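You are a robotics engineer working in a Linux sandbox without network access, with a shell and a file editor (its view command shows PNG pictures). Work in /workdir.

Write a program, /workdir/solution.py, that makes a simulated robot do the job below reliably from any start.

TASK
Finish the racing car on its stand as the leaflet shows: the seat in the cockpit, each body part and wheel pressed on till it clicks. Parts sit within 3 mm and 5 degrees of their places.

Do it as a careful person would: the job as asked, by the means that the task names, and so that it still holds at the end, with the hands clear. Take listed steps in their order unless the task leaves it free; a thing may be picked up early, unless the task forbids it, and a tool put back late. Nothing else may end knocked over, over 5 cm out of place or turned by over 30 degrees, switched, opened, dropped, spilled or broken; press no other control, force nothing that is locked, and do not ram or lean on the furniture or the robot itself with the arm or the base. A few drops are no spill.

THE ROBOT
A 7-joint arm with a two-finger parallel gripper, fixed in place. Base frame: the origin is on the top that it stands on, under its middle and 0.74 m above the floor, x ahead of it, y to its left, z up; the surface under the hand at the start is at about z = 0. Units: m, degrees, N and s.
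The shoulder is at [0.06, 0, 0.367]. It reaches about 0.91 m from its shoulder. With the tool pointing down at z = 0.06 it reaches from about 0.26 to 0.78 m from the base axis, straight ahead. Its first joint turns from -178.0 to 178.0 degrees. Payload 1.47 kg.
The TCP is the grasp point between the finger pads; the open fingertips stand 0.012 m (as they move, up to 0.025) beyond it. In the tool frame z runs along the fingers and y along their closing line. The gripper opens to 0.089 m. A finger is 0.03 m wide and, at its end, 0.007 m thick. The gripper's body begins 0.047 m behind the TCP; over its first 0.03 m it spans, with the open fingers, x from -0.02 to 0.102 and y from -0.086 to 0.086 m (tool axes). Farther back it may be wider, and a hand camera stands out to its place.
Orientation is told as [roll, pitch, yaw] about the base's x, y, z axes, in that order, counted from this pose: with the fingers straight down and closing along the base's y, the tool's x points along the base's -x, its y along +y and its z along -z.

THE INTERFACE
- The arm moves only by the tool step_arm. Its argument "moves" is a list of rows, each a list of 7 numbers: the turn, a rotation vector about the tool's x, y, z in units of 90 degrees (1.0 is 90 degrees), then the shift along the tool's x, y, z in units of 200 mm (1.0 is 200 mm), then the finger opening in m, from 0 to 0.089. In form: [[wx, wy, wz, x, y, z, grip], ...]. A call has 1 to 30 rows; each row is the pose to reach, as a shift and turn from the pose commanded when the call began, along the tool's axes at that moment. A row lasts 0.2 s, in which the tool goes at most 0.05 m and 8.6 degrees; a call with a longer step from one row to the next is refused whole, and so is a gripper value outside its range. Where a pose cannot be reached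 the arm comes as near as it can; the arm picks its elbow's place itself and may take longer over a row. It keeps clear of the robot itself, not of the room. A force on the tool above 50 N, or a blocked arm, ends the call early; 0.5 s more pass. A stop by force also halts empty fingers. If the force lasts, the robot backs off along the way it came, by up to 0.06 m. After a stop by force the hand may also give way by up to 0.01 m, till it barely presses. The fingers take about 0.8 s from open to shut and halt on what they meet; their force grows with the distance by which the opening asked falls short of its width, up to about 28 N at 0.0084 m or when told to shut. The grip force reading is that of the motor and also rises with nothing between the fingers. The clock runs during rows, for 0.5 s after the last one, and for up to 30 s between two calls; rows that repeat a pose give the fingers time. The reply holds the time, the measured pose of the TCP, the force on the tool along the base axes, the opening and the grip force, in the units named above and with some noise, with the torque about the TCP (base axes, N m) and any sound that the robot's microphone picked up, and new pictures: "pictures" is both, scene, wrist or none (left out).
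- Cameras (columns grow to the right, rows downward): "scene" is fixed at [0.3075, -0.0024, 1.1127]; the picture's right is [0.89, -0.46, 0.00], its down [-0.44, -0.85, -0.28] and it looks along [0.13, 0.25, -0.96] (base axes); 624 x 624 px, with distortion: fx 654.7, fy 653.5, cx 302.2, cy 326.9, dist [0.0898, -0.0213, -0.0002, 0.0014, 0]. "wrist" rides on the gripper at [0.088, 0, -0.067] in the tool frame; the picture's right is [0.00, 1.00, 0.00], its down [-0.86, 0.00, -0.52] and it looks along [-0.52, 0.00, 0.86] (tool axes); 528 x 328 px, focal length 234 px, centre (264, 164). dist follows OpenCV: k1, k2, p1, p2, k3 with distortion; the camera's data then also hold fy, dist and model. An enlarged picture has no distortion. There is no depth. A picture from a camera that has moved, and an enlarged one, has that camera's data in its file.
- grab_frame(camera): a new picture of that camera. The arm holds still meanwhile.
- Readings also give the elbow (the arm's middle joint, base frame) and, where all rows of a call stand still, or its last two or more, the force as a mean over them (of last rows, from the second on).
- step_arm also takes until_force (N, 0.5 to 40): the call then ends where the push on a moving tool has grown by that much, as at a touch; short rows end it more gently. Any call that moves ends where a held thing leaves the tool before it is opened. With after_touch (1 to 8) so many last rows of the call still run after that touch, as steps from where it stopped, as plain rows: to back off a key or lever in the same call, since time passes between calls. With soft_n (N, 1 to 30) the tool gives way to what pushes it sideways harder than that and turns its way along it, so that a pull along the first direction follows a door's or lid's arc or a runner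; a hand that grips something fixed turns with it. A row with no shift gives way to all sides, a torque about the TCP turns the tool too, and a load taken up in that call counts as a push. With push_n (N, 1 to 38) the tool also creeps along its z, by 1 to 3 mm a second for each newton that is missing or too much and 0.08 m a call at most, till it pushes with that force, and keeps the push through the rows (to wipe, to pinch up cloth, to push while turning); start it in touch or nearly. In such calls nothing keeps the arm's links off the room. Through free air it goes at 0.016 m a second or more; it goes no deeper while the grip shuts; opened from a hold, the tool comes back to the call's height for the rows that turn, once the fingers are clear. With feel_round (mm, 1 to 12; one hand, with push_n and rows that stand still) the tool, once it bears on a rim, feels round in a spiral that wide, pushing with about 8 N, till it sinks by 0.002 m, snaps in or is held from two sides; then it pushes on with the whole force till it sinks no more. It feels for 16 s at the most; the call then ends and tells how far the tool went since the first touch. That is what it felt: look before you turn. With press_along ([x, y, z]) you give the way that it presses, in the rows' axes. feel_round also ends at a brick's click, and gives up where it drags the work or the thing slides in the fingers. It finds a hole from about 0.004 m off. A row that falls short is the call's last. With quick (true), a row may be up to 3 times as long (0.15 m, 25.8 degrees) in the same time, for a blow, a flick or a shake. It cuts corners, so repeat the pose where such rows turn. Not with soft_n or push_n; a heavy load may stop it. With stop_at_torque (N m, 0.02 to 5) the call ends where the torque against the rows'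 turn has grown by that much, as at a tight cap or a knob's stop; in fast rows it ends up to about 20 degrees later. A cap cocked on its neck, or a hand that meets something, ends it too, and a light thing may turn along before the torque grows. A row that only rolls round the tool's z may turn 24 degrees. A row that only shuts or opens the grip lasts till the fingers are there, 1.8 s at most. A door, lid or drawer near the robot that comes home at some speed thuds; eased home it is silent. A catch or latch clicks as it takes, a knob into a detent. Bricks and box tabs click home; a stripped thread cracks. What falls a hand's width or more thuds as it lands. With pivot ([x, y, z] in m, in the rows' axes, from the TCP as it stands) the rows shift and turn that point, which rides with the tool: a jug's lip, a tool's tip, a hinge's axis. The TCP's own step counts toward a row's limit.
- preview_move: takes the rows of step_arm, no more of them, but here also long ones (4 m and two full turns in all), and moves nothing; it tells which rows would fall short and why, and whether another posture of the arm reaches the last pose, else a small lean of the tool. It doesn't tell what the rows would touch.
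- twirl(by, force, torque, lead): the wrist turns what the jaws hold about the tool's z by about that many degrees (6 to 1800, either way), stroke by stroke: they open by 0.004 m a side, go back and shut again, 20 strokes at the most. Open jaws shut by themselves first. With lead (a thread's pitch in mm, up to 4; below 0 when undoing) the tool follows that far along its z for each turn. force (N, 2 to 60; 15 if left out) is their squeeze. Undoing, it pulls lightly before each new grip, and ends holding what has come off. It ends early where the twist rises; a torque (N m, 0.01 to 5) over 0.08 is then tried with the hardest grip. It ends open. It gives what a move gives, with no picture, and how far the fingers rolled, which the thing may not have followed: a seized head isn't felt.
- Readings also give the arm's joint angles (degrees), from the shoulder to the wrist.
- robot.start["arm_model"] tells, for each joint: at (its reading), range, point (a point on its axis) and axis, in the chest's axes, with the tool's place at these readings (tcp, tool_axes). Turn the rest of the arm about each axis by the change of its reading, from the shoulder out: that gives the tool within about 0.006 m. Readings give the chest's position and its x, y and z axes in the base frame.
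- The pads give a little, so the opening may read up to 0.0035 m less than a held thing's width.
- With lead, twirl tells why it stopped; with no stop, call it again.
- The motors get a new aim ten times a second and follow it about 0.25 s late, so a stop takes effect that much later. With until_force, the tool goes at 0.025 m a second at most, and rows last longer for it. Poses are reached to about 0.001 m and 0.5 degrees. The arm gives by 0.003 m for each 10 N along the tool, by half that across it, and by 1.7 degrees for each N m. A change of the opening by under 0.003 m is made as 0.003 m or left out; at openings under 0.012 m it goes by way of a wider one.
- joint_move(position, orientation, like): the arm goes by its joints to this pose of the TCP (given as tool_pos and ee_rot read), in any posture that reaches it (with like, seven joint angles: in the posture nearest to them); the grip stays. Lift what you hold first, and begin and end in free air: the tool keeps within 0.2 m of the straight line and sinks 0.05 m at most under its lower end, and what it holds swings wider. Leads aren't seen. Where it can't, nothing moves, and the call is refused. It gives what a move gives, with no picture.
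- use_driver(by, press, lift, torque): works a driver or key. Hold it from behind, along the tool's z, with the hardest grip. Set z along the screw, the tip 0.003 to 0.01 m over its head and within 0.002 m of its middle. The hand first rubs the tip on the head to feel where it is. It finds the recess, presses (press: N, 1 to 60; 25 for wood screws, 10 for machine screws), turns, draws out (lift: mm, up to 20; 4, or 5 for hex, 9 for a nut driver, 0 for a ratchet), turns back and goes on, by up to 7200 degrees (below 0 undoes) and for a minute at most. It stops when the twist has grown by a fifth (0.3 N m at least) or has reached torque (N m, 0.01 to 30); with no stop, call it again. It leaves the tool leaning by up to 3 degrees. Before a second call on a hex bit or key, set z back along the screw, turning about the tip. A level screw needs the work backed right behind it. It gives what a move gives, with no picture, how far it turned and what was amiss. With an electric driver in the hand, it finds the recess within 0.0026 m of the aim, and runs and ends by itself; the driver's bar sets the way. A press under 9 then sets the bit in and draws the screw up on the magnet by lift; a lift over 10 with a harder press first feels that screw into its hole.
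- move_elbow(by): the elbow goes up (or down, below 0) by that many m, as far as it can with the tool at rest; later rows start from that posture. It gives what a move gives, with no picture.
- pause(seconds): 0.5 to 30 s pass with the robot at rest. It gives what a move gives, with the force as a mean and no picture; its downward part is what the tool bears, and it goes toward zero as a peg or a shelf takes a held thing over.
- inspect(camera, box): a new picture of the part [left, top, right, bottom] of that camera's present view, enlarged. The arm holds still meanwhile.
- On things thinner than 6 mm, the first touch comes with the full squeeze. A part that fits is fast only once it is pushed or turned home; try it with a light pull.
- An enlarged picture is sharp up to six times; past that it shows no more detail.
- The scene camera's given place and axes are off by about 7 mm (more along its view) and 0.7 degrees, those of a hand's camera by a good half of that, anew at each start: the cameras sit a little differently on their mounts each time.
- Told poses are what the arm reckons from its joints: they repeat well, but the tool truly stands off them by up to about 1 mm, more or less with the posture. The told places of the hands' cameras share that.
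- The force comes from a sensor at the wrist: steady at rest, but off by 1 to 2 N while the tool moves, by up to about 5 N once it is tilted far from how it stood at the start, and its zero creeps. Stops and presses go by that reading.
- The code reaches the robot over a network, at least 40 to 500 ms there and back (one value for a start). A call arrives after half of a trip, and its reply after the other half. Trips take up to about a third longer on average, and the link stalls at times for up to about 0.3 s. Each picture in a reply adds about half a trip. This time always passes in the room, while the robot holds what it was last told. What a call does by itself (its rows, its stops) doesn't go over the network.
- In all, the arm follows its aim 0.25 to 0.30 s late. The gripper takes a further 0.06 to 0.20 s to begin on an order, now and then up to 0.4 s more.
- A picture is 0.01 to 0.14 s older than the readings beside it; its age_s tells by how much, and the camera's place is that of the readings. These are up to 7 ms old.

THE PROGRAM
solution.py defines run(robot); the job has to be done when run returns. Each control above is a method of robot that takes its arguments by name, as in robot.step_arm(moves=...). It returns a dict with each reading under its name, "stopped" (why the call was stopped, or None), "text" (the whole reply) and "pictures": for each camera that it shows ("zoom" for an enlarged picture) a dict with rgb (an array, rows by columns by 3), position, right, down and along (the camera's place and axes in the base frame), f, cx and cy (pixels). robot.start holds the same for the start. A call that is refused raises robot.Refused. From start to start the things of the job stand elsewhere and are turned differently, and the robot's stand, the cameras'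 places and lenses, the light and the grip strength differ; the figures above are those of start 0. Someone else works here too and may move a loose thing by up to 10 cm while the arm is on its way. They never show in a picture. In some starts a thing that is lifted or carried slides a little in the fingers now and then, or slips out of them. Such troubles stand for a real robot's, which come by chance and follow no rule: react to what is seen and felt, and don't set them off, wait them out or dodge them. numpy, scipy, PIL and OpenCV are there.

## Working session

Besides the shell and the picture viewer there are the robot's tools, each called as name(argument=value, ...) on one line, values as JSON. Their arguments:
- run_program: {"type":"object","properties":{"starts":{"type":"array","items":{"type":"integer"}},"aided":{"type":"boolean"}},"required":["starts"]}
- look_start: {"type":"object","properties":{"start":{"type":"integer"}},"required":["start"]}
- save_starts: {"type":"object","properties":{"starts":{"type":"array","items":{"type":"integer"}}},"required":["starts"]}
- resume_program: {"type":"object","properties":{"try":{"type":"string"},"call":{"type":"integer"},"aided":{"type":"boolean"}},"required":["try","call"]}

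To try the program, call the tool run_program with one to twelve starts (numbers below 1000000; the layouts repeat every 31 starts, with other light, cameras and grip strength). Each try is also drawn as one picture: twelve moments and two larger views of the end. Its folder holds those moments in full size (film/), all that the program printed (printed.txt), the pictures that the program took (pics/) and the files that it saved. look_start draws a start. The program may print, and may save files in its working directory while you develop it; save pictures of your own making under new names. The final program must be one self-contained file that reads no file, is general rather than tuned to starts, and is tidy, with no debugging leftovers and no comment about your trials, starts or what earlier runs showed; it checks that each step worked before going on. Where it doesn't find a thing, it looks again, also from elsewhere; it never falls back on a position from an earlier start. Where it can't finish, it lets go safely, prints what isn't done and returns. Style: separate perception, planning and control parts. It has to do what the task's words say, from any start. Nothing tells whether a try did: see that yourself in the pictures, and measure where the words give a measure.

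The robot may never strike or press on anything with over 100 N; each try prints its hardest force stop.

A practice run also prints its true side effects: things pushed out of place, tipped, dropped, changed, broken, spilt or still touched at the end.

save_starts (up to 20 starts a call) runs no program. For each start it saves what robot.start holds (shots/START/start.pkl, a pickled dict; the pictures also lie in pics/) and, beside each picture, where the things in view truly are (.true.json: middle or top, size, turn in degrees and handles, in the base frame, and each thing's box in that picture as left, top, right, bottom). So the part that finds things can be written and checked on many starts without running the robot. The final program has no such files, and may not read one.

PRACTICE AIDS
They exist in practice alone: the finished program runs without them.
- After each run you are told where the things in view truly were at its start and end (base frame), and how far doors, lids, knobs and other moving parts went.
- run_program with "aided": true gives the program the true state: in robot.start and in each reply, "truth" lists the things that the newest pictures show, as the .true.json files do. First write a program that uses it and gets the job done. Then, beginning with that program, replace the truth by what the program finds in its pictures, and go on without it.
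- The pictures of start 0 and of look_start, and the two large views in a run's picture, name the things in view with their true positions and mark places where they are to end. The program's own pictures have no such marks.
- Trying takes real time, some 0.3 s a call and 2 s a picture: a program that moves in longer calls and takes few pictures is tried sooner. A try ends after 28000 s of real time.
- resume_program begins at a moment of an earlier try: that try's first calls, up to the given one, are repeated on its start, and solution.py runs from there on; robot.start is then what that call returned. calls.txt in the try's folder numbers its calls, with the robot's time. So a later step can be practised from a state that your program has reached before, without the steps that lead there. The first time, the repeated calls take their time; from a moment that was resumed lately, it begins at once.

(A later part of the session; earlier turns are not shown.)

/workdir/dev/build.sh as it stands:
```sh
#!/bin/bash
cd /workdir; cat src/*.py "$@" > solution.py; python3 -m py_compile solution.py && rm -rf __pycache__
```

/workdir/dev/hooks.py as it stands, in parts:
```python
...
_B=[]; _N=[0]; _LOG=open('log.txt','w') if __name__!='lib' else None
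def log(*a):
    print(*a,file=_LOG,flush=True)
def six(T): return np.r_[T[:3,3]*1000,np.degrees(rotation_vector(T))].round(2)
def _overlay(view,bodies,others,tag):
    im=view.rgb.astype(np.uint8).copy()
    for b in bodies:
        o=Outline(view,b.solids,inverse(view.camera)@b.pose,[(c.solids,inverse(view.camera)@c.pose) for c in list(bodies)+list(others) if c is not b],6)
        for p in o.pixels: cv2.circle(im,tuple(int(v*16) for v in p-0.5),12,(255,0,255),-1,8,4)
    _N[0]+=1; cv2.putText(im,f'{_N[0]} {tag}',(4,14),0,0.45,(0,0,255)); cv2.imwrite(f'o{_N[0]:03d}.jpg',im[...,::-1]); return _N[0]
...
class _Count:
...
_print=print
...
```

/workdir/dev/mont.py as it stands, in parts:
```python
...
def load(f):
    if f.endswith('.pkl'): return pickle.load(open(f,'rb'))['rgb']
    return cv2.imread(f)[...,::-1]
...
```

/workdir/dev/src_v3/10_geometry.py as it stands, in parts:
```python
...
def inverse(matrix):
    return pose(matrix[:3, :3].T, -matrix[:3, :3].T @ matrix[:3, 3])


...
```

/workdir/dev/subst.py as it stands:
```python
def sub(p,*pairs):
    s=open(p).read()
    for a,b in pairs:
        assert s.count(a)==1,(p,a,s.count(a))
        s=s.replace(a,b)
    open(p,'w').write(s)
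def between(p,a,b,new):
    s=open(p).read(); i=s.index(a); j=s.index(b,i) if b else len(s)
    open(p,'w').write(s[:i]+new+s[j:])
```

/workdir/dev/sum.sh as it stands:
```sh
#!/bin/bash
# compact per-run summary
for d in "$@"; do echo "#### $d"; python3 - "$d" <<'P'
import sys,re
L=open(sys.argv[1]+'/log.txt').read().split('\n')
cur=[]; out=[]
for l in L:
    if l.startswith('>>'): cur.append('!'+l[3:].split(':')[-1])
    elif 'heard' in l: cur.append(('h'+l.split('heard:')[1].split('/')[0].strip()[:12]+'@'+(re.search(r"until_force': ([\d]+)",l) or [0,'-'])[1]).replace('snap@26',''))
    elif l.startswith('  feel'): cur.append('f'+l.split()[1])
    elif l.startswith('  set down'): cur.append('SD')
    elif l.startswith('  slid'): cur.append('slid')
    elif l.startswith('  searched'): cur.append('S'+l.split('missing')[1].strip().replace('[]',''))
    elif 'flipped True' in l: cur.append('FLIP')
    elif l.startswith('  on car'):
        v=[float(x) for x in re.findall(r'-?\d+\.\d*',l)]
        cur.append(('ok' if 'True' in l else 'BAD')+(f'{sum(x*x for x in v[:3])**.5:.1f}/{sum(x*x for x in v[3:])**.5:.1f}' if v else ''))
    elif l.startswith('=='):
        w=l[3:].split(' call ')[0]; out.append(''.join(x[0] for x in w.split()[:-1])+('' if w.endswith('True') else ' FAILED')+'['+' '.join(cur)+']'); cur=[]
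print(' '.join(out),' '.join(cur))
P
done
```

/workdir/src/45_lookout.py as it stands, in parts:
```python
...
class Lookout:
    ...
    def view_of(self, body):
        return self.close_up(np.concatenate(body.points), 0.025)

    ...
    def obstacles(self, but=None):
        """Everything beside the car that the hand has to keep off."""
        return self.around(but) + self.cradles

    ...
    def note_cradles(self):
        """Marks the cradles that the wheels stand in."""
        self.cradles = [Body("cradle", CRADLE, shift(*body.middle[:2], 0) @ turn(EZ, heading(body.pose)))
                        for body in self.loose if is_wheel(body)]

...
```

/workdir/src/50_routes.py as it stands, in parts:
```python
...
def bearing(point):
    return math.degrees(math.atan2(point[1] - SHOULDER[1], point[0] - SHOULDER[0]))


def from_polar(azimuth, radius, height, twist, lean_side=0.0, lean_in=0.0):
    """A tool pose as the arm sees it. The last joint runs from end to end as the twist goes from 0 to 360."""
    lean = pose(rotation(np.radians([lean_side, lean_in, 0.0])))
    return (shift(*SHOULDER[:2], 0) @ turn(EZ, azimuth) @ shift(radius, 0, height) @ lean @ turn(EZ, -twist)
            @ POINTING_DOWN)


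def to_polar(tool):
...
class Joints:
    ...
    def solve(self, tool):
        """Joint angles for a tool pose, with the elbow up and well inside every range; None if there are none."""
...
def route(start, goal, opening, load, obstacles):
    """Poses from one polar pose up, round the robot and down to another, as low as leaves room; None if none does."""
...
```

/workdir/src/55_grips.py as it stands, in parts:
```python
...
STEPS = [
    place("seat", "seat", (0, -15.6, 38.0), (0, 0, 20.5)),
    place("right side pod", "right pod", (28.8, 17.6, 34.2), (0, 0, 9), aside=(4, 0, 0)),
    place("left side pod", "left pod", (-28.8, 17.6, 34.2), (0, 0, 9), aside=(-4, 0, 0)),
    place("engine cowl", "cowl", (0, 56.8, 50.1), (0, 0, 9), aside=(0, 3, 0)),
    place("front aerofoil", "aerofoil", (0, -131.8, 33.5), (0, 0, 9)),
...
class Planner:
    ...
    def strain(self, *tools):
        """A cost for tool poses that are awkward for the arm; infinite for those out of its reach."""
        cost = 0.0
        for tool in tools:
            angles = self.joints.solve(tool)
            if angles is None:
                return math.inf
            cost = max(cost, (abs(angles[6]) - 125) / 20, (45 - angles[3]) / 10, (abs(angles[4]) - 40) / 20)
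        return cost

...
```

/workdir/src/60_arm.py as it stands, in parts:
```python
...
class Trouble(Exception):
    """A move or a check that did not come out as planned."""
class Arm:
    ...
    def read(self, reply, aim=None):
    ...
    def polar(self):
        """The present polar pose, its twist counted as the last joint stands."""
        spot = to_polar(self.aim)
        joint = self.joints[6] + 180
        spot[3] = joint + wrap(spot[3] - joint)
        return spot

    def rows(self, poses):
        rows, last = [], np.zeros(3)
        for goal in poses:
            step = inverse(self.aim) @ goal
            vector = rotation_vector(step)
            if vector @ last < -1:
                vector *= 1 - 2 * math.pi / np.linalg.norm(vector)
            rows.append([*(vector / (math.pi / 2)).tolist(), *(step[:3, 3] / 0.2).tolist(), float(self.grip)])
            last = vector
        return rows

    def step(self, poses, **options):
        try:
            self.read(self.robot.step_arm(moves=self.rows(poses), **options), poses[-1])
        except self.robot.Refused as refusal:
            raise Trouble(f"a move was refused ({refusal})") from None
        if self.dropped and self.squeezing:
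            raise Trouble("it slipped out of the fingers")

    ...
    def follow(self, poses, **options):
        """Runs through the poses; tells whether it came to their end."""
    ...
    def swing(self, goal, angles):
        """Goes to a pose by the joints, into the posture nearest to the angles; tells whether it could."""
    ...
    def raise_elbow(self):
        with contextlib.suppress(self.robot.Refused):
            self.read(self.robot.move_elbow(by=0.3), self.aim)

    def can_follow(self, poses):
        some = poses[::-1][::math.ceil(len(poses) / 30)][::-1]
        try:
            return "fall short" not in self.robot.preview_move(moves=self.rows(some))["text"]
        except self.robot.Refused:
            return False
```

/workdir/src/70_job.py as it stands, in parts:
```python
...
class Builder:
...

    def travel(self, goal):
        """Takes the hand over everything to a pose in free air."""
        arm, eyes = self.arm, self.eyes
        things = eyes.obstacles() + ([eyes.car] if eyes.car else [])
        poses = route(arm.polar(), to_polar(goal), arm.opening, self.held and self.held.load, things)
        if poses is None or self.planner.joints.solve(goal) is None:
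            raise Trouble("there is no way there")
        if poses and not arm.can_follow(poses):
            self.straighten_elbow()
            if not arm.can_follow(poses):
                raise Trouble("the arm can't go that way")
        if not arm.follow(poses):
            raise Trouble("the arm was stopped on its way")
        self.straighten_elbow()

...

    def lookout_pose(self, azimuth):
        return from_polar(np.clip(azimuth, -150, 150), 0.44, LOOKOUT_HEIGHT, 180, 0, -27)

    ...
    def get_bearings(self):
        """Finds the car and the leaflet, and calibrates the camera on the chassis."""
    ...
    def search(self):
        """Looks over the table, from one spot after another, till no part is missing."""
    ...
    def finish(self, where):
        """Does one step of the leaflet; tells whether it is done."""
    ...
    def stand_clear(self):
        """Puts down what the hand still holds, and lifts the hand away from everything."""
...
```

```bash
cd /workdir; python3 - <<'E'
exec(open('dev/subst.py').read())
between('src/70_job.py','    def travel(self, goal):','    def lookout_pose','''    def way_to(self, spot):
        arm, eyes = self.arm, self.eyes
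        things = eyes.obstacles() + ([eyes.car] if eyes.car else [])
        poses = route(arm.polar(), spot, arm.opening, self.held and self.held.load, things)
        if poses is None:
            raise Trouble("there is no way there")
        return poses

    def travel(self, goal):
        """Takes the hand over everything to a pose in free air, mending the arm's posture where that is amiss."""
        arm = self.arm
        if self.planner.joints.solve(goal) is None:
            raise Trouble("that is out of reach")
        for mend in (self.straighten_elbow, self.reset_posture, None):
            poses = self.way_to(to_polar(goal))
            if arm.can_follow(poses) and not (mend and arm.wrist_flipped()):
                break
            if mend is None:
                raise Trouble("the arm can't go that way")
            mend()
        if not arm.follow(poses):
            raise Trouble("the arm was stopped on its way")
        self.straighten_elbow()

    def has_drifted(self):
        """Whether the joints stand far from the posture that the planner counts on."""
        angles = self.planner.joints.solve(self.arm.aim)
        return self.arm.wrist_flipped() or (angles is not None and np.abs(angles - self.arm.joints).max() > 20)

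    def straighten_elbow(self):
        if self.has_drifted():
            self.arm.raise_elbow()

    def reset_posture(self):
        """Lifts the hand high and there swings the joints back to the usual posture."""
        arm, (azimuth, _, _, twist, _, _) = self.arm, self.arm.polar()
        if self.has_drifted():
            arm.follow(self.way_to(np.array([azimuth, 0.4, 0.35, twist, 0, 0])))
            usual = from_polar(azimuth, 0.4, 0.35, np.clip(twist % 360, 90, 270))
            if arm.tool[2, 3] > 0.3:
                arm.swing(usual, self.planner.joints.solve(usual))

''')
sub('src/60_arm.py',
('''    def rows(self, poses):
''','''    def wrist_flipped(self):
        return self.joints[5] < 0 or abs(self.joints[4]) > 115

    def rows(self, poses):
'''),
('''        some = poses[::-1][::math.ceil(len(poses) / 30)][::-1]
        try:
            return "fall short" not in self.robot.preview_move(moves=self.rows(some))["text"]
''','''        some = poses[::-1][::len(poses) // 30 + 1][::-1]
        try:
            return not some or "fall short" not in self.robot.preview_move(moves=self.rows(some))["text"]
'''))
sub('src/55_grips.py',
("(45 - angles[3]) / 10, (abs(angles[4]) - 40) / 20)","(45 - angles[3]) / 10, (abs(angles[4]) - 40) / 20,\n                       (8 - angles[5]) / 4)"))
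E
dev/build.sh dev/hooks.py
```

```text
(no output)
```

run_program(starts=[27,0,1,3,5,7])

```text
start 27: the program ran to its end; ended at 649 s after 436 calls; force stops 0; side effects: none; picture: runs/033_start27/film.png
truly, at the start (base frame, m): racing seat middle [0.444, 0.144, 0.018], turned -155.0 degrees; front aerofoil middle [0.265, 0.094, 0.008], turned 57.0 degrees; nose cone middle [0.661, 0.108, 0.009], turned -47.0 degrees; left side pod middle [0.272, 0.289, 0.012], turned 114.0 degrees; right side pod middle [0.444, -0.001, 0.012], turned -51.0 degrees; engine cowl middle [0.221, 0.198, 0.018], turned 106.0 degrees; tail spoiler middle [0.575, -0.016, 0.021], turned 123.0 degrees; yellow-ringed slick tyre middle [0.206, 0.275, 0.024], turned 0.0 degrees; red-ringed slick tyre middle [0.13, 0.275, 0.024], turned 0.0 degrees; yellow-ringed slick tyre middle [0.534, 0.275, 0.024], turned 0.0 degrees; red-ringed slick tyre middle [0.61, 0.275, 0.024], turned 0.0 degrees; car leaflet middle [0.41, 0.481, 0.133], turned 1.0 degrees
truly, at the end (base frame, m): racing seat middle [0.37, 0.2, 0.056], turned 0.0 degrees; front aerofoil middle [0.37, 0.083, 0.041], turned -1.0 degrees; nose cone middle [0.37, 0.125, 0.059], turned 0.0 degrees; left side pod middle [0.342, 0.233, 0.046], turned 0.0 degrees; right side pod middle [0.399, 0.233, 0.046], turned 0.0 degrees; engine cowl middle [0.37, 0.272, 0.068], turned 0.0 degrees; tail spoiler middle [0.37, 0.342, 0.071], turned 0.0 degrees; yellow-ringed slick tyre middle [0.32, 0.133, 0.05], turned -90.0 degrees; red-ringed slick tyre middle [0.321, 0.309, 0.05], turned -90.0 degrees; yellow-ringed slick tyre middle [0.421, 0.133, 0.05], turned 90.0 degrees; red-ringed slick tyre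 middle [0.42, 0.309, 0.05], turned 90.0 degrees; car leaflet middle [0.41, 0.481, 0.133], turned 1.0 degrees
seat: the fingers missed it
Done: the car is finished

start 0: the program ran to its end; ended at 565 s after 404 calls; force stops 0; side effects: none; picture: runs/033_start0/film.png
truly, at the start (base frame, m): racing seat middle [0.282, 0.227, 0.018], turned 159.0 degrees; front aerofoil middle [0.491, 0.178, 0.008], turned 61.0 degrees; nose cone middle [0.704, 0.427, 0.009], turned 97.0 degrees; left side pod middle [0.39, 0.102, 0.012], turned 136.0 degrees; right side pod middle [0.493, 0.023, 0.012], turned -93.0 degrees; engine cowl middle [0.056, 0.424, 0.018], turned 122.0 degrees; tail spoiler middle [0.609, 0.129, 0.021], turned -121.0 degrees; yellow-ringed slick tyre middle [0.206, 0.325, 0.024], turned 0.0 degrees; red-ringed slick tyre middle [0.13, 0.325, 0.024], turned 0.0 degrees; yellow-ringed slick tyre middle [0.534, 0.325, 0.024], turned 0.0 degrees; red-ringed slick tyre middle [0.61, 0.325, 0.024], turned 0.0 degrees; car leaflet middle [0.419, 0.538, 0.133], turned -1.0 degrees
truly, at the end (base frame, m): racing seat middle [0.37, 0.25, 0.056], turned 0.0 degrees; front aerofoil middle [0.37, 0.133, 0.041], turned 0.0 degrees; nose cone middle [0.37, 0.175, 0.059], turned 0.0 degrees; left side pod middle [0.342, 0.283, 0.046], turned -1.0 degrees; right side pod middle [0.399, 0.283, 0.046], turned 0.0 degrees; engine cowl middle [0.37, 0.322, 0.068], turned 0.0 degrees; tail spoiler middle [0.37, 0.392, 0.071], turned 0.0 degrees; yellow-ringed slick tyre middle [0.32, 0.183, 0.05], turned -90.0 degrees; red-ringed slick tyre middle [0.321, 0.359, 0.05], turned -90.0 degrees; yellow-ringed slick tyre middle [0.421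, 0.183, 0.05], turned -90.0 degrees; red-ringed slick tyre middle [0.42, 0.359, 0.05], turned 90.0 degrees; car leaflet middle [0.419, 0.538, 0.133], turned -1.0 degrees
Done: the car is finished

start 1: the program ran to its end; ended at 599 s after 385 calls; force stops 0; side effects: none; picture: runs/033_start1/film.png
truly, at the start (base frame, m): racing seat middle [0.363, 0.058, 0.018], turned 165.0 degrees; front aerofoil middle [0.114, 0.524, 0.008], turned 120.0 degrees; nose cone middle [0.577, 0.252, 0.009], turned 10.0 degrees; left side pod middle [0.286, 0.301, 0.012], turned 142.0 degrees; right side pod middle [0.508, 0.271, 0.012], turned -119.0 degrees; engine cowl middle [0.513, 0.128, 0.018], turned -24.0 degrees; tail spoiler middle [0.744, 0.202, 0.021], turned 102.0 degrees; yellow-ringed slick tyre middle [0.256, 0.375, 0.024], turned 0.0 degrees; red-ringed slick tyre middle [0.18, 0.375, 0.024], turned 0.0 degrees; yellow-ringed slick tyre middle [0.584, 0.375, 0.024], turned 0.0 degrees; red-ringed slick tyre middle [0.66, 0.375, 0.024], turned 0.0 degrees
truly, at the end (base frame, m): racing seat middle [0.42, 0.3, 0.056], turned 0.0 degrees; front aerofoil middle [0.42, 0.183, 0.041], turned 0.0 degrees; nose cone middle [0.42, 0.225, 0.059], turned 0.0 degrees; left side pod middle [0.392, 0.333, 0.046], turned -1.0 degrees; right side pod middle [0.449, 0.333, 0.046], turned 0.0 degrees; engine cowl middle [0.42, 0.372, 0.068], turned 0.0 degrees; tail spoiler middle [0.42, 0.442, 0.071], turned 0.0 degrees; yellow-ringed slick tyre middle [0.37, 0.233, 0.05], turned 91.0 degrees; red-ringed slick tyre middle [0.371, 0.409, 0.05], turned 90.0 degrees; yellow-ringed slick tyre middle [0.471, 0.233, 0.05], turned 93.0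 degrees; red-ringed slick tyre middle [0.47, 0.409, 0.05], turned -90.0 degrees; car leaflet middle [0.47, 0.586, 0.133], turned 0.0 degrees; gear spacer middle [-0.002, 0.285, 0.004], turned 0.0 degrees
Done: the car is finished

start 3: the program ran to its end; ended at 551 s after 425 calls; force stops 0; side effects: none; picture: runs/033_start3/film.png
truly, at the start (base frame, m): racing seat middle [0.45, 0.298, 0.018], turned -29.0 degrees; front aerofoil middle [0.13, 0.279, 0.008], turned 94.0 degrees; nose cone middle [0.418, 0.401, 0.009], turned 25.0 degrees; left side pod middle [0.226, 0.27, 0.012], turned 155.0 degrees; right side pod middle [0.572, 0.081, 0.012], turned 53.0 degrees; engine cowl middle [0.228, 0.152, 0.018], turned -148.0 degrees; tail spoiler middle [0.629, 0.395, 0.021], turned 59.0 degrees; yellow-ringed slick tyre middle [0.156, 0.375, 0.024], turned 0.0 degrees; red-ringed slick tyre middle [0.08, 0.375, 0.024], turned 0.0 degrees; yellow-ringed slick tyre middle [0.484, 0.375, 0.024], turned 0.0 degrees; red-ringed slick tyre middle [0.56, 0.375, 0.024], turned 0.0 degrees
truly, at the end (base frame, m): racing seat middle [0.32, 0.3, 0.056], turned 0.0 degrees; front aerofoil middle [0.32, 0.183, 0.041], turned 0.0 degrees; nose cone middle [0.32, 0.225, 0.059], turned 0.0 degrees; left side pod middle [0.292, 0.333, 0.046], turned 0.0 degrees; right side pod middle [0.349, 0.333, 0.046], turned 0.0 degrees; engine cowl middle [0.32, 0.372, 0.068], turned 0.0 degrees; tail spoiler middle [0.32, 0.442, 0.071], turned 0.0 degrees; yellow-ringed slick tyre middle [0.27, 0.233, 0.05], turned 90.0 degrees; red-ringed slick tyre middle [0.271, 0.409, 0.05], turned 90.0 degrees; yellow-ringed slick tyre middle [0.371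, 0.233, 0.05], turned 90.0 degrees; red-ringed slick tyre middle [0.37, 0.409, 0.05], turned -90.0 degrees; car leaflet middle [0.289, 0.582, 0.133], turned -1.0 degrees
front aerofoil: it slipped out of the fingers
tail spoiler: it slipped out of the fingers
Done: the car is finished

start 5: the program ran to its end; ended at 648 s after 387 calls; force stops 0; side effects: none; picture: runs/033_start5/film.png
truly, at the start (base frame, m): racing seat middle [0.466, 0.04, 0.018], turned -172.0 degrees; front aerofoil middle [0.312, 0.087, 0.008], turned 86.0 degrees; nose cone middle [0.537, -0.073, 0.009], turned -135.0 degrees; left side pod middle [0.284, 0.274, 0.012], turned -154.0 degrees; right side pod middle [0.584, 0.155, 0.012], turned 165.0 degrees; engine cowl middle [0.486, 0.17, 0.018], turned 164.0 degrees; tail spoiler middle [0.666, 0.124, 0.021], turned 25.0 degrees; yellow-ringed slick tyre middle [0.206, 0.275, 0.024], turned 0.0 degrees; red-ringed slick tyre middle [0.13, 0.275, 0.024], turned 0.0 degrees; yellow-ringed slick tyre middle [0.534, 0.275, 0.024], turned 0.0 degrees; red-ringed slick tyre middle [0.61, 0.275, 0.024], turned 0.0 degrees
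truly, at the end (base frame, m): racing seat middle [0.37, 0.2, 0.056], turned 0.0 degrees; front aerofoil middle [0.37, 0.083, 0.041], turned 1.0 degrees; nose cone middle [0.37, 0.125, 0.059], turned -2.0 degrees; left side pod middle [0.342, 0.233, 0.046], turned 0.0 degrees; right side pod middle [0.399, 0.233, 0.046], turned 0.0 degrees; engine cowl middle [0.37, 0.272, 0.068], turned 0.0 degrees; tail spoiler middle [0.37, 0.342, 0.071], turned 0.0 degrees; yellow-ringed slick tyre middle [0.32, 0.133, 0.05], turned -90.0 degrees; red-ringed slick tyre middle [0.321, 0.309, 0.05], turned -90.0 degrees; yellow-ringed slick tyre middle [0.421, 0.133, 0.05], turned -90.0 degrees; red-ringed slick tyre middle [0.42, 0.309, 0.05], turned -90.0 degrees; car leaflet middle [0.432, 0.47, 0.133], turned -1.0 degrees
Done: the car is finished

start 7: the program ran to its end; ended at 686 s after 484 calls; force stops 0; side effects: none; picture: runs/033_start7/film.png
truly, at the start (base frame, m): racing seat middle [0.696, 0.265, 0.018], turned 64.0 degrees; front aerofoil middle [0.239, 0.229, 0.008], turned 144.0 degrees; nose cone middle [0.497, 0.203, 0.009], turned 118.0 degrees; left side pod middle [0.305, 0.046, 0.012], turned -142.0 degrees; right side pod middle [0.71, 0.084, 0.012], turned 50.0 degrees; engine cowl middle [0.065, 0.332, 0.018], turned -26.0 degrees; tail spoiler middle [0.466, 0.297, 0.021], turned -97.0 degrees; yellow-ringed slick tyre middle [0.206, 0.325, 0.024], turned 0.0 degrees; red-ringed slick tyre middle [0.13, 0.325, 0.024], turned 0.0 degrees; yellow-ringed slick tyre middle [0.534, 0.325, 0.024], turned 0.0 degrees; red-ringed slick tyre middle [0.61, 0.325, 0.024], turned 0.0 degrees; car leaflet middle [0.348,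 0.513, 0.133], turned 1.0 degrees
truly, at the end (base frame, m): racing seat middle [0.37, 0.25, 0.056], turned 0.0 degrees; front aerofoil middle [0.37, 0.133, 0.041], turned 0.0 degrees; nose cone middle [0.37, 0.175, 0.059], turned 0.0 degrees; left side pod middle [0.342, 0.283, 0.046], turned 0.0 degrees; right side pod middle [0.399, 0.283, 0.046], turned 0.0 degrees; engine cowl middle [0.37, 0.322, 0.068], turned 0.0 degrees; tail spoiler middle [0.37, 0.392, 0.071], turned 0.0 degrees; yellow-ringed slick tyre middle [0.32, 0.183, 0.05], turned -90.0 degrees; red-ringed slick tyre middle [0.321, 0.359, 0.05], turned -90.0 degrees; yellow-ringed slick tyre middle [0.421, 0.183, 0.05], turned -90.0 degrees; red-ringed slick tyre middle [0.42, 0.359, 0.05], turned 90.0 degrees; car leaflet middle [0.348, 0.513, 0.133], turned 1.0 degrees
right side pod: it has been moved
left side pod: it slipped out of the fingers
nose cone: it has turned in the fingers
Done: the car is finished
```

```bash
cd /workdir; dev/sum.sh runs/033_*; grep -c swing runs/033*/log.txt; grep -B3 -A3 swing runs/033_start27/log.txt | tail -12| cut -c1-200;  awk '/pick seat/{f=1} f; /== seat/{exit}' runs/033_start27/log.txt | cut -c1-260 | head -24; grep -B6 -A12 "it has turned" runs/033_start7/log.txt | cut -c1-220; for f in runs/0[23]*/log.txt; do grep -B3 "left the tool" $f | grep -E "left the tool|travel" | cut -c1-130 | sed "s|^|$f |"; done
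```

```text
#### runs/033_start0
s[S ok0.4/0.1] rsp[slid h ok1.4/1.8] lsp[f2 h ok0.6/0.8] ec[h ok1.4/0.7] fa[h ok0.5/1.0] nc[SD h ok2.1/2.4] ts[h ok0.2/0.4] rfw[FLIP h ok0.3/0.1] lfw[h ok0.3/0.1] rrw[h ok0.4/0.1] lrw[FLIP h ok0.5/0.2] ! the car is finished
#### runs/033_start1
s[S ok0.2/0.0] rsp[f2 h ok1.1/0.5] lsp[f2 h ok0.6/0.6] ec[slid f2 h ok0.3/0.9] fa[f2 h ok0.8/0.9] nc[f2 hsnap@32 ok1.6/1.9] ts[hsnap@32 ok1.2/0.6] rfw[f2 h ok0.3/0.1] lfw[f2 h ok0.6/0.1] rrw[h ok0.7/0.1] lrw[f2 h ok0.5/0.1] ! the car is finished
#### runs/033_start27
s[S ! the fingers missed it ok0.3/0.0] rsp[f2 h ok1.0/1.3] lsp[SD f2 h ok0.4/0.6] ec[f2 h ok0.7/0.8] fa[f2 h ok0.2/1.1] nc[hsnap@32 ok1.2/1.7] ts[slid f2 h ok1.0/1.2] rfw[FLIP h ok0.4/0.1] lfw[f2 h ok0.2/0.1] rrw[f2 h ok0.4/0.1] lrw[f2 h ok0.4/0.1] ! the car is finished
#### runs/033_start3
s[S ok0.7/0.1] rsp[h ok1.7/1.3] lsp[h ok1.3/0.6] ec[slid h BAD2.7/1.4] fa[! it slipped out of the fingers S h ok1.0/0.8] nc[hsnap@- f2 ok2.4/2.4] ts[! it slipped out of the fingers S h ok0.4/0.5] rfw[FLIP h ok0.8/0.1] lfw[f2 h ok0.6/0.2] rrw[h ok0.5/0.1] lrw[FLIP f2 h ok0.7/0.3] ! the car is finished
#### runs/033_start5
s[S ok0.4/0.0] rsp[f2 h ok1.2/0.5] lsp[h ok1.5/1.0] ec[f2 h ok0.7/0.6] fa[f2 hsnap@6 ok0.8/1.5] nc[f2 h ok1.4/2.6] ts[h ok0.3/0.6] rfw[FLIP h ok0.4/0.2] lfw[hsnap@32 ok0.5/0.3] rrw[h ok0.5/0.1] lrw[f2 h ok0.5/0.2] ! the car is finished
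#### runs/033_start7
s[S ok0.2/0.0] rsp[! it has been moved S SD h ok1.2/1.4] lsp[hthud@- ! it slipped out of the fingers FLIP S SD h ok0.5/0.7] ec[f2 h BAD2.7/1.9] fa[h ok0.5/0.8] nc[slid ! it has turned in the fingers SD S h ok1.6/2.5] ts[f2 h ok0.6/0.6] rfw[h ok0.3/0.1] lfw[h ok0.2/0.1] rrw[h ok0.9/0.1] lrw[FLIP h ok0.7/0.1] ! the car is finished
runs/033_start0/log.txt:1
runs/033_start1/log.txt:1
runs/033_start27/log.txt:1
runs/033_start3/log.txt:1
runs/033_start5/log.txt:1
runs/033_start7/log.txt:1
  swing True [34.0, -27.0, -0.0, 137.0, 0.0, 43.0, 0.0]
  travel -> [ 34.16   0.44   0.42 180.     0.   -27.  ] j [34.0, -27.0, -0.0, 137.0, 0.0, 43.0, 0.0] call 1
  travel -> [ 35.21   0.44   0.42 180.    -0.   -27.  ] j [35.0, -27.0, 0.0, 137.0, 0.0, 43.0, -0.0] call 4
  travel -> [ 60.21   0.44   0.42 180.     0.   -27.  ] j [49.0, -28.0, 10.0, 138.0, 7.0, 43.0, -6.0] call 8
  pick seat ((0, 1, 0, 0, 6, 0), np.float64(0.0298), [0.0, 0.0, 0.0], True)
  travel -> [ 18.32   0.41   0.13 264.39  -0.     0.03] j [12.0, 11.0, 6.0, 141.0, -2.0, 28.0, 85.0] call 48
   fit#15 refine seat sup 0.99 moved [-0.2  -0.16 -0.1  -0.02  0.03  0.57]
  refine seat [ 443.99  143.78   -0.13   -0.07   -0.05 -155.5 ]
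  pick seat ((0, 1, 0, 0, 6, 0), np.float64(0.0298), [0.0, 0.0, 0.0], True)
   fit#16 refine seat sup 0.97 moved [-0.11  0.2   0.04  0.01  0.02  0.2 ]
  refine seat [ 443.87  143.98   -0.09   -0.1    -0.03 -155.29]
>> seat: the fingers missed it
  pick seat ((0, -1, 0, 0, -6, 0), np.float64(0.0298), [0.0, 0.0, 0.0], True)
  travel -> [18.34  0.41  0.13 83.63 -0.01  0.07] j [1.0, 11.0, 17.0, 141.0, -7.0, 28.0, -91.0] call 63
   fit#17 refine seat sup 0.00 moved [ 0.    0.01  0.    0.   -0.   -0.01]
   rec#18 [0.444, 0.144, 0.018] None
  refine seat None
   rec#19 [0.407, 0.069, 0.015] ('seat', [0.4063, 0.0723, 0.0], -163.7, 1.0, 0.99)
  pick seat ((0, -1, 0, 0, 0, 0), np.float64(0.0338), [0.0, 0.0, 0.0], True)
  travel -> [10.18  0.35  0.13 83.88 -0.    0.01] j [-4.0, 2.0, 14.0, 153.0, -1.0, 25.0, -95.0] call 69
   fit#20 refine seat sup 0.96 moved [-0.09 -0.04 -0.04  0.01  0.01 -0.12]
  refine seat [ 406.2    72.24   -0.02   -0.03    0.05 -163.82]
  pick seat ((0, -1, 0, 0, 0, 0), np.float64(0.0338), [0.0, 0.0, 0.0], True)
   fit#21 refine seat sup 1.00 moved [ 0.23 -0.2   0.01  0.04  0.   -0.01]
  refine seat [ 406.43   72.05   -0.01   -0.03    0.1  -163.83]
   fit#22 load_in seat sup 0.96 moved [-0.57  0.13 -0.02  0.03  0.01 -0.61]
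  travel -> [ 34.07   0.38   0.13 304.64   0.21   0.18] j [23.0, 6.0, 11.0, 149.0, -2.0, 25.0, 126.0] call 83
   fit#23 load_in seat sup 0.99 moved [ 0.18 -0.09 -0.02  0.02  0.01 -0.27]
   fit#63 refine nose sup 0.96 moved [ 0.26 -0.21 -0.08  0.02 -0.03 -0.02]
  refine nose [498.18 203.16  -0.11   0.01  -0.14 117.9 ]
   fit#64 load_in nose sup 0.77 moved [-0.86 -1.02 -0.01  0.    0.    0.96]
  travel -> [ 30.96   0.36   0.11 299.88   0.12  -0.2 ] j [37.0, 9.0, -6.0, 152.0, 3.0, 20.0, 117.0] call 288
   fit#65 load_in nose sup 0.76 moved [ 0.16  0.4  -0.05  0.02 -0.01 -1.11]
  slid [ 0.02  0.25 -1.72  0.1   2.71 -0.55] 66
>> nose cone: it has turned in the fingers
  travel -> [ 20.4    0.46   0.04 289.86  -1.03   0.38] j [28.0, 32.0, -6.0, 129.0, 7.0, 20.0, 106.0] call 293
   call 294 step_arm {'until_force': 3.5} stopped in row 17: FORCE | force: [-0.2, 0.2, 0.1] / gripper_width: 0.0257
  push 3.5 True [490.5 161.7  27.4]
  set down
  travel -> [ 20.58   0.44   0.42 180.    -0.   -27.  ] j [36.0, -28.0, -14.0, 137.0, -10.0, 43.0, 8.0] call 298
   rec#67 [0.492, 0.155, 0.015] ('nose', [0.4914, 0.1477, -0.0], 0.5, 1.0, 1.0)
  searched; missing []
  pick nose ((0, 1, 0, 0, 0, 0), np.float64(0.0392), [0.0, 0.0, 0.0], True)
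  elbow [42.0, 22.0, -21.0, 130.0, 16.0, 30.0, -82.0] [0. 0. 0. 0. 0. 0.] t: 429.5
  travel -> [ 20.54   0.46   0.11 110.08   0.02   0.06] j [42.0, 22.0, -21.0, 130.0, 16.0, 30.0, -82.0] call 305
   fit#68 refine nose sup 0.99 moved [-0.38  0.43  0.33  0.15 -0.01  0.05]
  refine nose [491.02 148.11   0.3    0.14   0.05   0.52]
runs/021_start6/log.txt    call 223 step_arm {} stopped in row 11: the held thing left the tool | force: [-0.1, 0.1, 0.4] / gripper_width: 0.0007
runs/024_start19/log.txt    call 306 step_arm {'until_force': 6.0} stopped in row 7: the held thing left the tool | force: [0.0, 0.4, 0.3] / gripper_width:
runs/025_start19/log.txt    call 79 step_arm {'until_force': 6.0} stopped in row 7: the held thing left the tool | force: [0.0, 0.0, -0.4] / gripper_width:
runs/030_start18/log.txt    call 344 step_arm {'until_force': 6.0} stopped in row 6: the held thing left the tool | force: [-0.3, -0.1, -0.5] / gripper_wid
runs/032_start24/log.txt    call 258 step_arm {} stopped in row 6: the held thing left the tool | force: [-0.5, -1.0, 0.1] / gripper_width: 0.0429
runs/032_start29/log.txt    call 87 step_arm {} stopped in row 7: the held thing left the tool | force: [-0.2, -0.1, -0.5] / gripper_width: 0.0429
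runs/033_start3/log.txt    call 178 step_arm {'until_force': 6.0} stopped in row 6: the held thing left the tool | force: [-0.1, 0.0, -0.5] / gripper_widt
runs/033_start3/log.txt    call 259 step_arm {} stopped in row 19: the held thing left the tool | force: [0.7, 0.1, 0.1] / gripper_width: 0.0428
runs/033_start7/log.txt    call 156 step_arm {} stopped in row 4: the held thing left the tool | force: [-0.4, 0.2, 0.2] / gripper_width: 0.0425 / heard: 
```

```bash
cd /workdir; cat > dev/e6.py <<'E'

# fault injection: a flipped wrist once, and one drop of each part at a random point of its carry
import zlib
def run(robot):
    _B.append(_Count(robot)); B=Builder(_B[0]); arm,eyes=B.arm,B.eyes
    rng=np.random.default_rng(zlib.crc32(robot.start['pictures']['wrist']['rgb'].tobytes())+SEED)
    B.get_bearings(); B.search(); eyes.note_cradles()
    if FLIP:
        g=from_polar(arm.polar()[0],0.4,0.35,150); B.travel(g); j=B.planner.joints.solve(g); arm.swing(g,np.r_[j[:4],j[4]-170,-j[5],j[6]+170]); _print('flipped',arm.joints)
    fol=arm.follow; state={'armed':False}
    def follow(poses,**k):
        import sys
        if state['armed'] and B.held and sys._getframe(1).f_code.co_name=='travel' and len(poses)>2:
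            state['armed']=False; n=int(rng.integers(max(1,int(len(poses)*LATE)),len(poses)+1))
            fol(poses[:n-1]); g=arm.grip; arm.squeezing=False; arm.grip=g+0.03; arm.step(poses[n-1:n+1])
            log('  DROP',B.held.load.name,six(inverse(eyes.car.pose)@arm.tool@B.held.load.pose)); arm.grip=g; arm.step([arm.aim]*2)
            raise Trouble('INJECTED')
        return fol(poses,**k)
    arm.follow=follow
    for where in STEPS:
        state['armed']=rng.random()<RATE
        if not B.finish(where):
            _print('FAILED',where.title); B.stand_clear()
            B.travel(B.lookout_pose(bearing(eyes.car.middle))); v=eyes.view_of(eyes.car); _overlay(v,[],[],'failed')
            break
    B.stand_clear()
SEED,FLIP,RATE,LATE=0,True,1.0,0.0
E
dev/build.sh dev/hooks.py dev/e6.py
```

```text
(no output)
```

run_program(starts=[8,9,10,12], aided=true)

```text
start 8: the program ran to its end; ended at 1130 s after 694 calls; force stops 0; side effects: none; picture: runs/034_start8/film.png
truly, at the start (base frame, m): racing seat middle [0.528, 0.284, 0.018], turned 75.0 degrees; front aerofoil middle [0.462, 0.13, 0.008], turned 57.0 degrees; nose cone middle [0.527, 0.44, 0.009], turned 101.0 degrees; left side pod middle [0.203, 0.156, 0.012], turned 139.0 degrees; right side pod middle [0.447, 0.336, 0.012], turned 113.0 degrees; engine cowl middle [0.309, 0.027, 0.018], turned -64.0 degrees; tail spoiler middle [0.569, 0.068, 0.021], turned 30.0 degrees; yellow-ringed slick tyre middle [0.206, 0.375, 0.024], turned 0.0 degrees; red-ringed slick tyre middle [0.13, 0.375, 0.024], turned 0.0 degrees; yellow-ringed slick tyre middle [0.534, 0.375, 0.024], turned 0.0 degrees; red-ringed slick tyre middle [0.61, 0.375, 0.024], turned 0.0 degrees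; car leaflet middle [0.38, 0.586, 0.133], turned 0.0 degrees
truly, at the end (base frame, m): racing seat middle [0.37, 0.3, 0.056], turned 0.0 degrees; front aerofoil middle [0.37, 0.183, 0.041], turned 0.0 degrees; nose cone middle [0.555, 0.19, 0.006], turned 115.0 degrees; left side pod middle [0.342, 0.333, 0.046], turned 0.0 degrees; right side pod middle [0.399, 0.333, 0.046], turned 0.0 degrees; engine cowl middle [0.37, 0.372, 0.068], turned 0.0 degrees; tail spoiler middle [0.569, 0.068, 0.021], turned 30.0 degrees; yellow-ringed slick tyre middle [0.206, 0.375, 0.024], turned 0.0 degrees; red-ringed slick tyre middle [0.13, 0.375, 0.024], turned 0.0 degrees; yellow-ringed slick tyre middle [0.534, 0.375, 0.024], turned 0.0 degrees; red-ringed slick tyre middle [0.61, 0.375, 0.024], turned 0.0 degrees; car leaflet middle [0.38, 0.586, 0.133], turned 0.0 degrees
flipped [ 102.7   16.5  -28.4   94.3 -171.8  -71.1  142.7]
seat: INJECTED
right side pod: INJECTED
left side pod: it doesn't come up freely
left side pod: INJECTED
engine cowl: INJECTED
front aerofoil: INJECTED
nose cone: INJECTED
FAILED nose cone

start 9: the program ran to its end; ended at 522 s after 407 calls; force stops 0; side effects: none; picture: runs/034_start9/film.png
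truly, at the start (base frame, m): racing seat middle [0.762, 0.185, 0.018], turned -89.0 degrees; front aerofoil middle [0.283, 0.231, 0.008], turned -20.0 degrees; nose cone middle [0.515, 0.368, 0.009], turned 31.0 degrees; left side pod middle [0.303, 0.351, 0.012], turned 177.0 degrees; right side pod middle [0.634, 0.173, 0.012], turned 143.0 degrees; engine cowl middle [0.511, 0.209, 0.018], turned 65.0 degrees; tail spoiler middle [0.695, 0.269, 0.021], turned -99.0 degrees; yellow-ringed slick tyre middle [0.256, 0.375, 0.024], turned 0.0 degrees; red-ringed slick tyre middle [0.18, 0.375, 0.024], turned 0.0 degrees; yellow-ringed slick tyre middle [0.584, 0.375, 0.024], turned 0.0 degrees; red-ringed slick tyre middle [0.66, 0.375, 0.024], turned 0.0 degrees; car leaflet middle [0.417, 0.553, 0.133], turned 4.0 degrees
truly, at the end (base frame, m): racing seat middle [0.42, 0.299, 0.056], turned 0.0 degrees; front aerofoil middle [0.283, 0.231, 0.008], turned -20.0 degrees; nose cone middle [0.515, 0.369, 0.009], turned 31.0 degrees; left side pod middle [0.288, 0.34, 0.013], turned -12.0 degrees; right side pod middle [0.449, 0.333, 0.046], turned 0.0 degrees; engine cowl middle [0.511, 0.209, 0.018], turned 65.0 degrees; yellow-ringed slick tyre middle [0.257, 0.375, 0.024], turned -46.0 degrees; red-ringed slick tyre middle [0.18, 0.375, 0.024], turned 0.0 degrees; car leaflet middle [0.417, 0.553, 0.133], turned 4.0 degrees
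flipped [  89.6   15.7  -17.4   94.1 -174.8  -71.   144.9]
seat: INJECTED
right side pod: INJECTED
left side pod: it slipped out of the fingers
left side pod: the fingers missed it
left side pod: the fingers missed it
left side pod: the fingers missed it
left side pod: the fingers missed it
left side pod: the fingers missed it
left side pod: the fingers missed it
left side pod: the fingers missed it
left side pod: the fingers missed it
left side pod: the fingers missed it
left side pod: the fingers missed it
left side pod: the fingers missed it
FAILED left side pod

start 10: the program ran to its end; ended at 772 s after 456 calls; force stops 0; side effects: none; picture: runs/034_start10/film.png
truly, at the start (base frame, m): racing seat middle [0.59, 0.011, 0.018], turned -26.0 degrees; front aerofoil middle [0.29, 0.142, 0.008], turned 92.0 degrees; nose cone middle [0.463, 0.088, 0.009], turned -79.0 degrees; left side pod middle [0.214, 0.11, 0.012], turned -29.0 degrees; right side pod middle [0.657, 0.415, 0.012], turned 76.0 degrees; engine cowl middle [0.507, 0.22, 0.018], turned -123.0 degrees; tail spoiler middle [0.605, 0.209, 0.021], turned 71.0 degrees; yellow-ringed slick tyre middle [0.206, 0.325, 0.024], turned 0.0 degrees; red-ringed slick tyre middle [0.13, 0.325, 0.024], turned 0.0 degrees; yellow-ringed slick tyre middle [0.534, 0.325, 0.024], turned 0.0 degrees; red-ringed slick tyre middle [0.61, 0.325, 0.024], turned 0.0 degrees; car leaflet middle [0.361, 0.507, 0.133], turned 1.0 degrees
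truly, at the end (base frame, m): racing seat middle [0.37, 0.25, 0.056], turned 0.0 degrees; front aerofoil middle [0.29, 0.142, 0.008], turned 92.0 degrees; nose cone middle [0.463, 0.088, 0.009], turned -79.0 degrees; left side pod middle [0.544, -0.063, 0.013], turned -83.0 degrees; right side pod middle [0.399, 0.283, 0.046], turned 0.0 degrees; engine cowl middle [0.513, 0.221, 0.018], turned -127.0 degrees; tail spoiler middle [0.605, 0.209, 0.021], turned 71.0 degrees; yellow-ringed slick tyre middle [0.206, 0.325, 0.024], turned 0.0 degrees; red-ringed slick tyre middle [0.13, 0.325, 0.024], turned 0.0 degrees; yellow-ringed slick tyre middle [0.534, 0.325, 0.024], turned 0.0 degrees; red-ringed slick tyre middle [0.61, 0.325, 0.024], turned 0.0 degrees; car leaflet middle [0.361, 0.507, 0.133], turned 1.0 degrees
flipped [  89.1   15.6  -17.4   94.3 -175.1  -70.8  145.3]
seat: INJECTED
right side pod: INJECTED
left side pod: INJECTED
left side pod: the fingers missed it
left side pod: the fingers missed it
left side pod: the fingers missed it
left side pod: the fingers missed it
left side pod: it has been moved
left side pod: the fingers missed it
left side pod: the fingers missed it
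left side pod: the fingers missed it
left side pod: the fingers missed it
left side pod: the fingers missed it
FAILED left side pod

start 12: the program ran to its end; ended at 2308 s after 1731 calls; force stops 0; side effects: none; picture: runs/034_start12/film.png
truly, at the start (base frame, m): racing seat middle [0.48, 0.365, 0.018], turned 126.0 degrees; front aerofoil middle [0.289, 0.343, 0.008], turned -134.0 degrees; nose cone middle [0.643, 0.431, 0.009], turned -170.0 degrees; left side pod middle [0.237, 0.208, 0.012], turned 12.0 degrees; right side pod middle [0.496, 0.179, 0.012], turned -133.0 degrees; engine cowl middle [0.381, 0.091, 0.018], turned -122.0 degrees; tail spoiler middle [0.544, 0.061, 0.021], turned -21.0 degrees; yellow-ringed slick tyre middle [0.206, 0.325, 0.024], turned 0.0 degrees; red-ringed slick tyre middle [0.13, 0.325, 0.024], turned 0.0 degrees; yellow-ringed slick tyre middle [0.534, 0.325, 0.024], turned 0.0 degrees; red-ringed slick tyre middle [0.61, 0.325, 0.024], turned 0.0 degrees
truly, at the end (base frame, m): racing seat middle [0.37, 0.25, 0.056], turned 0.0 degrees; front aerofoil middle [0.323, 0.214, 0.039], turned -42.0 degrees; nose cone middle [0.643, 0.431, 0.009], turned -170.0 degrees; left side pod middle [0.342, 0.283, 0.046], turned 0.0 degrees; right side pod middle [0.399, 0.283, 0.046], turned 0.0 degrees; engine cowl middle [0.37, 0.322, 0.068], turned 0.0 degrees; tail spoiler middle [0.544, 0.061, 0.021], turned -21.0 degrees; yellow-ringed slick tyre middle [0.206, 0.325, 0.024], turned 0.0 degrees; red-ringed slick tyre middle [0.13, 0.325, 0.024], turned 0.0 degrees; yellow-ringed slick tyre middle [0.534, 0.325, 0.024], turned 0.0 degrees; red-ringed slick tyre middle [0.61, 0.325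, 0.024], turned 0.0 degrees; car leaflet middle [0.305, 0.513, 0.133], turned -2.0 degrees
flipped [  88.6   15.4  -16.7   94.4 -175.4  -70.7  145.8]
seat: INJECTED
right side pod: it has been moved
right side pod: INJECTED
left side pod: INJECTED
engine cowl: INJECTED
front aerofoil: INJECTED
front aerofoil: no grip is to be had
front aerofoil: it has been moved
front aerofoil: it has been moved
front aerofoil: it has been moved
front aerofoil: it has been moved
front aerofoil: it has been moved
front aerofoil: it has been moved
front aerofoil: it has been moved
front aerofoil: it has been moved
front aerofoil: it has been moved
front aerofoil: no grip is to be had
FAILED front aerofoil
```

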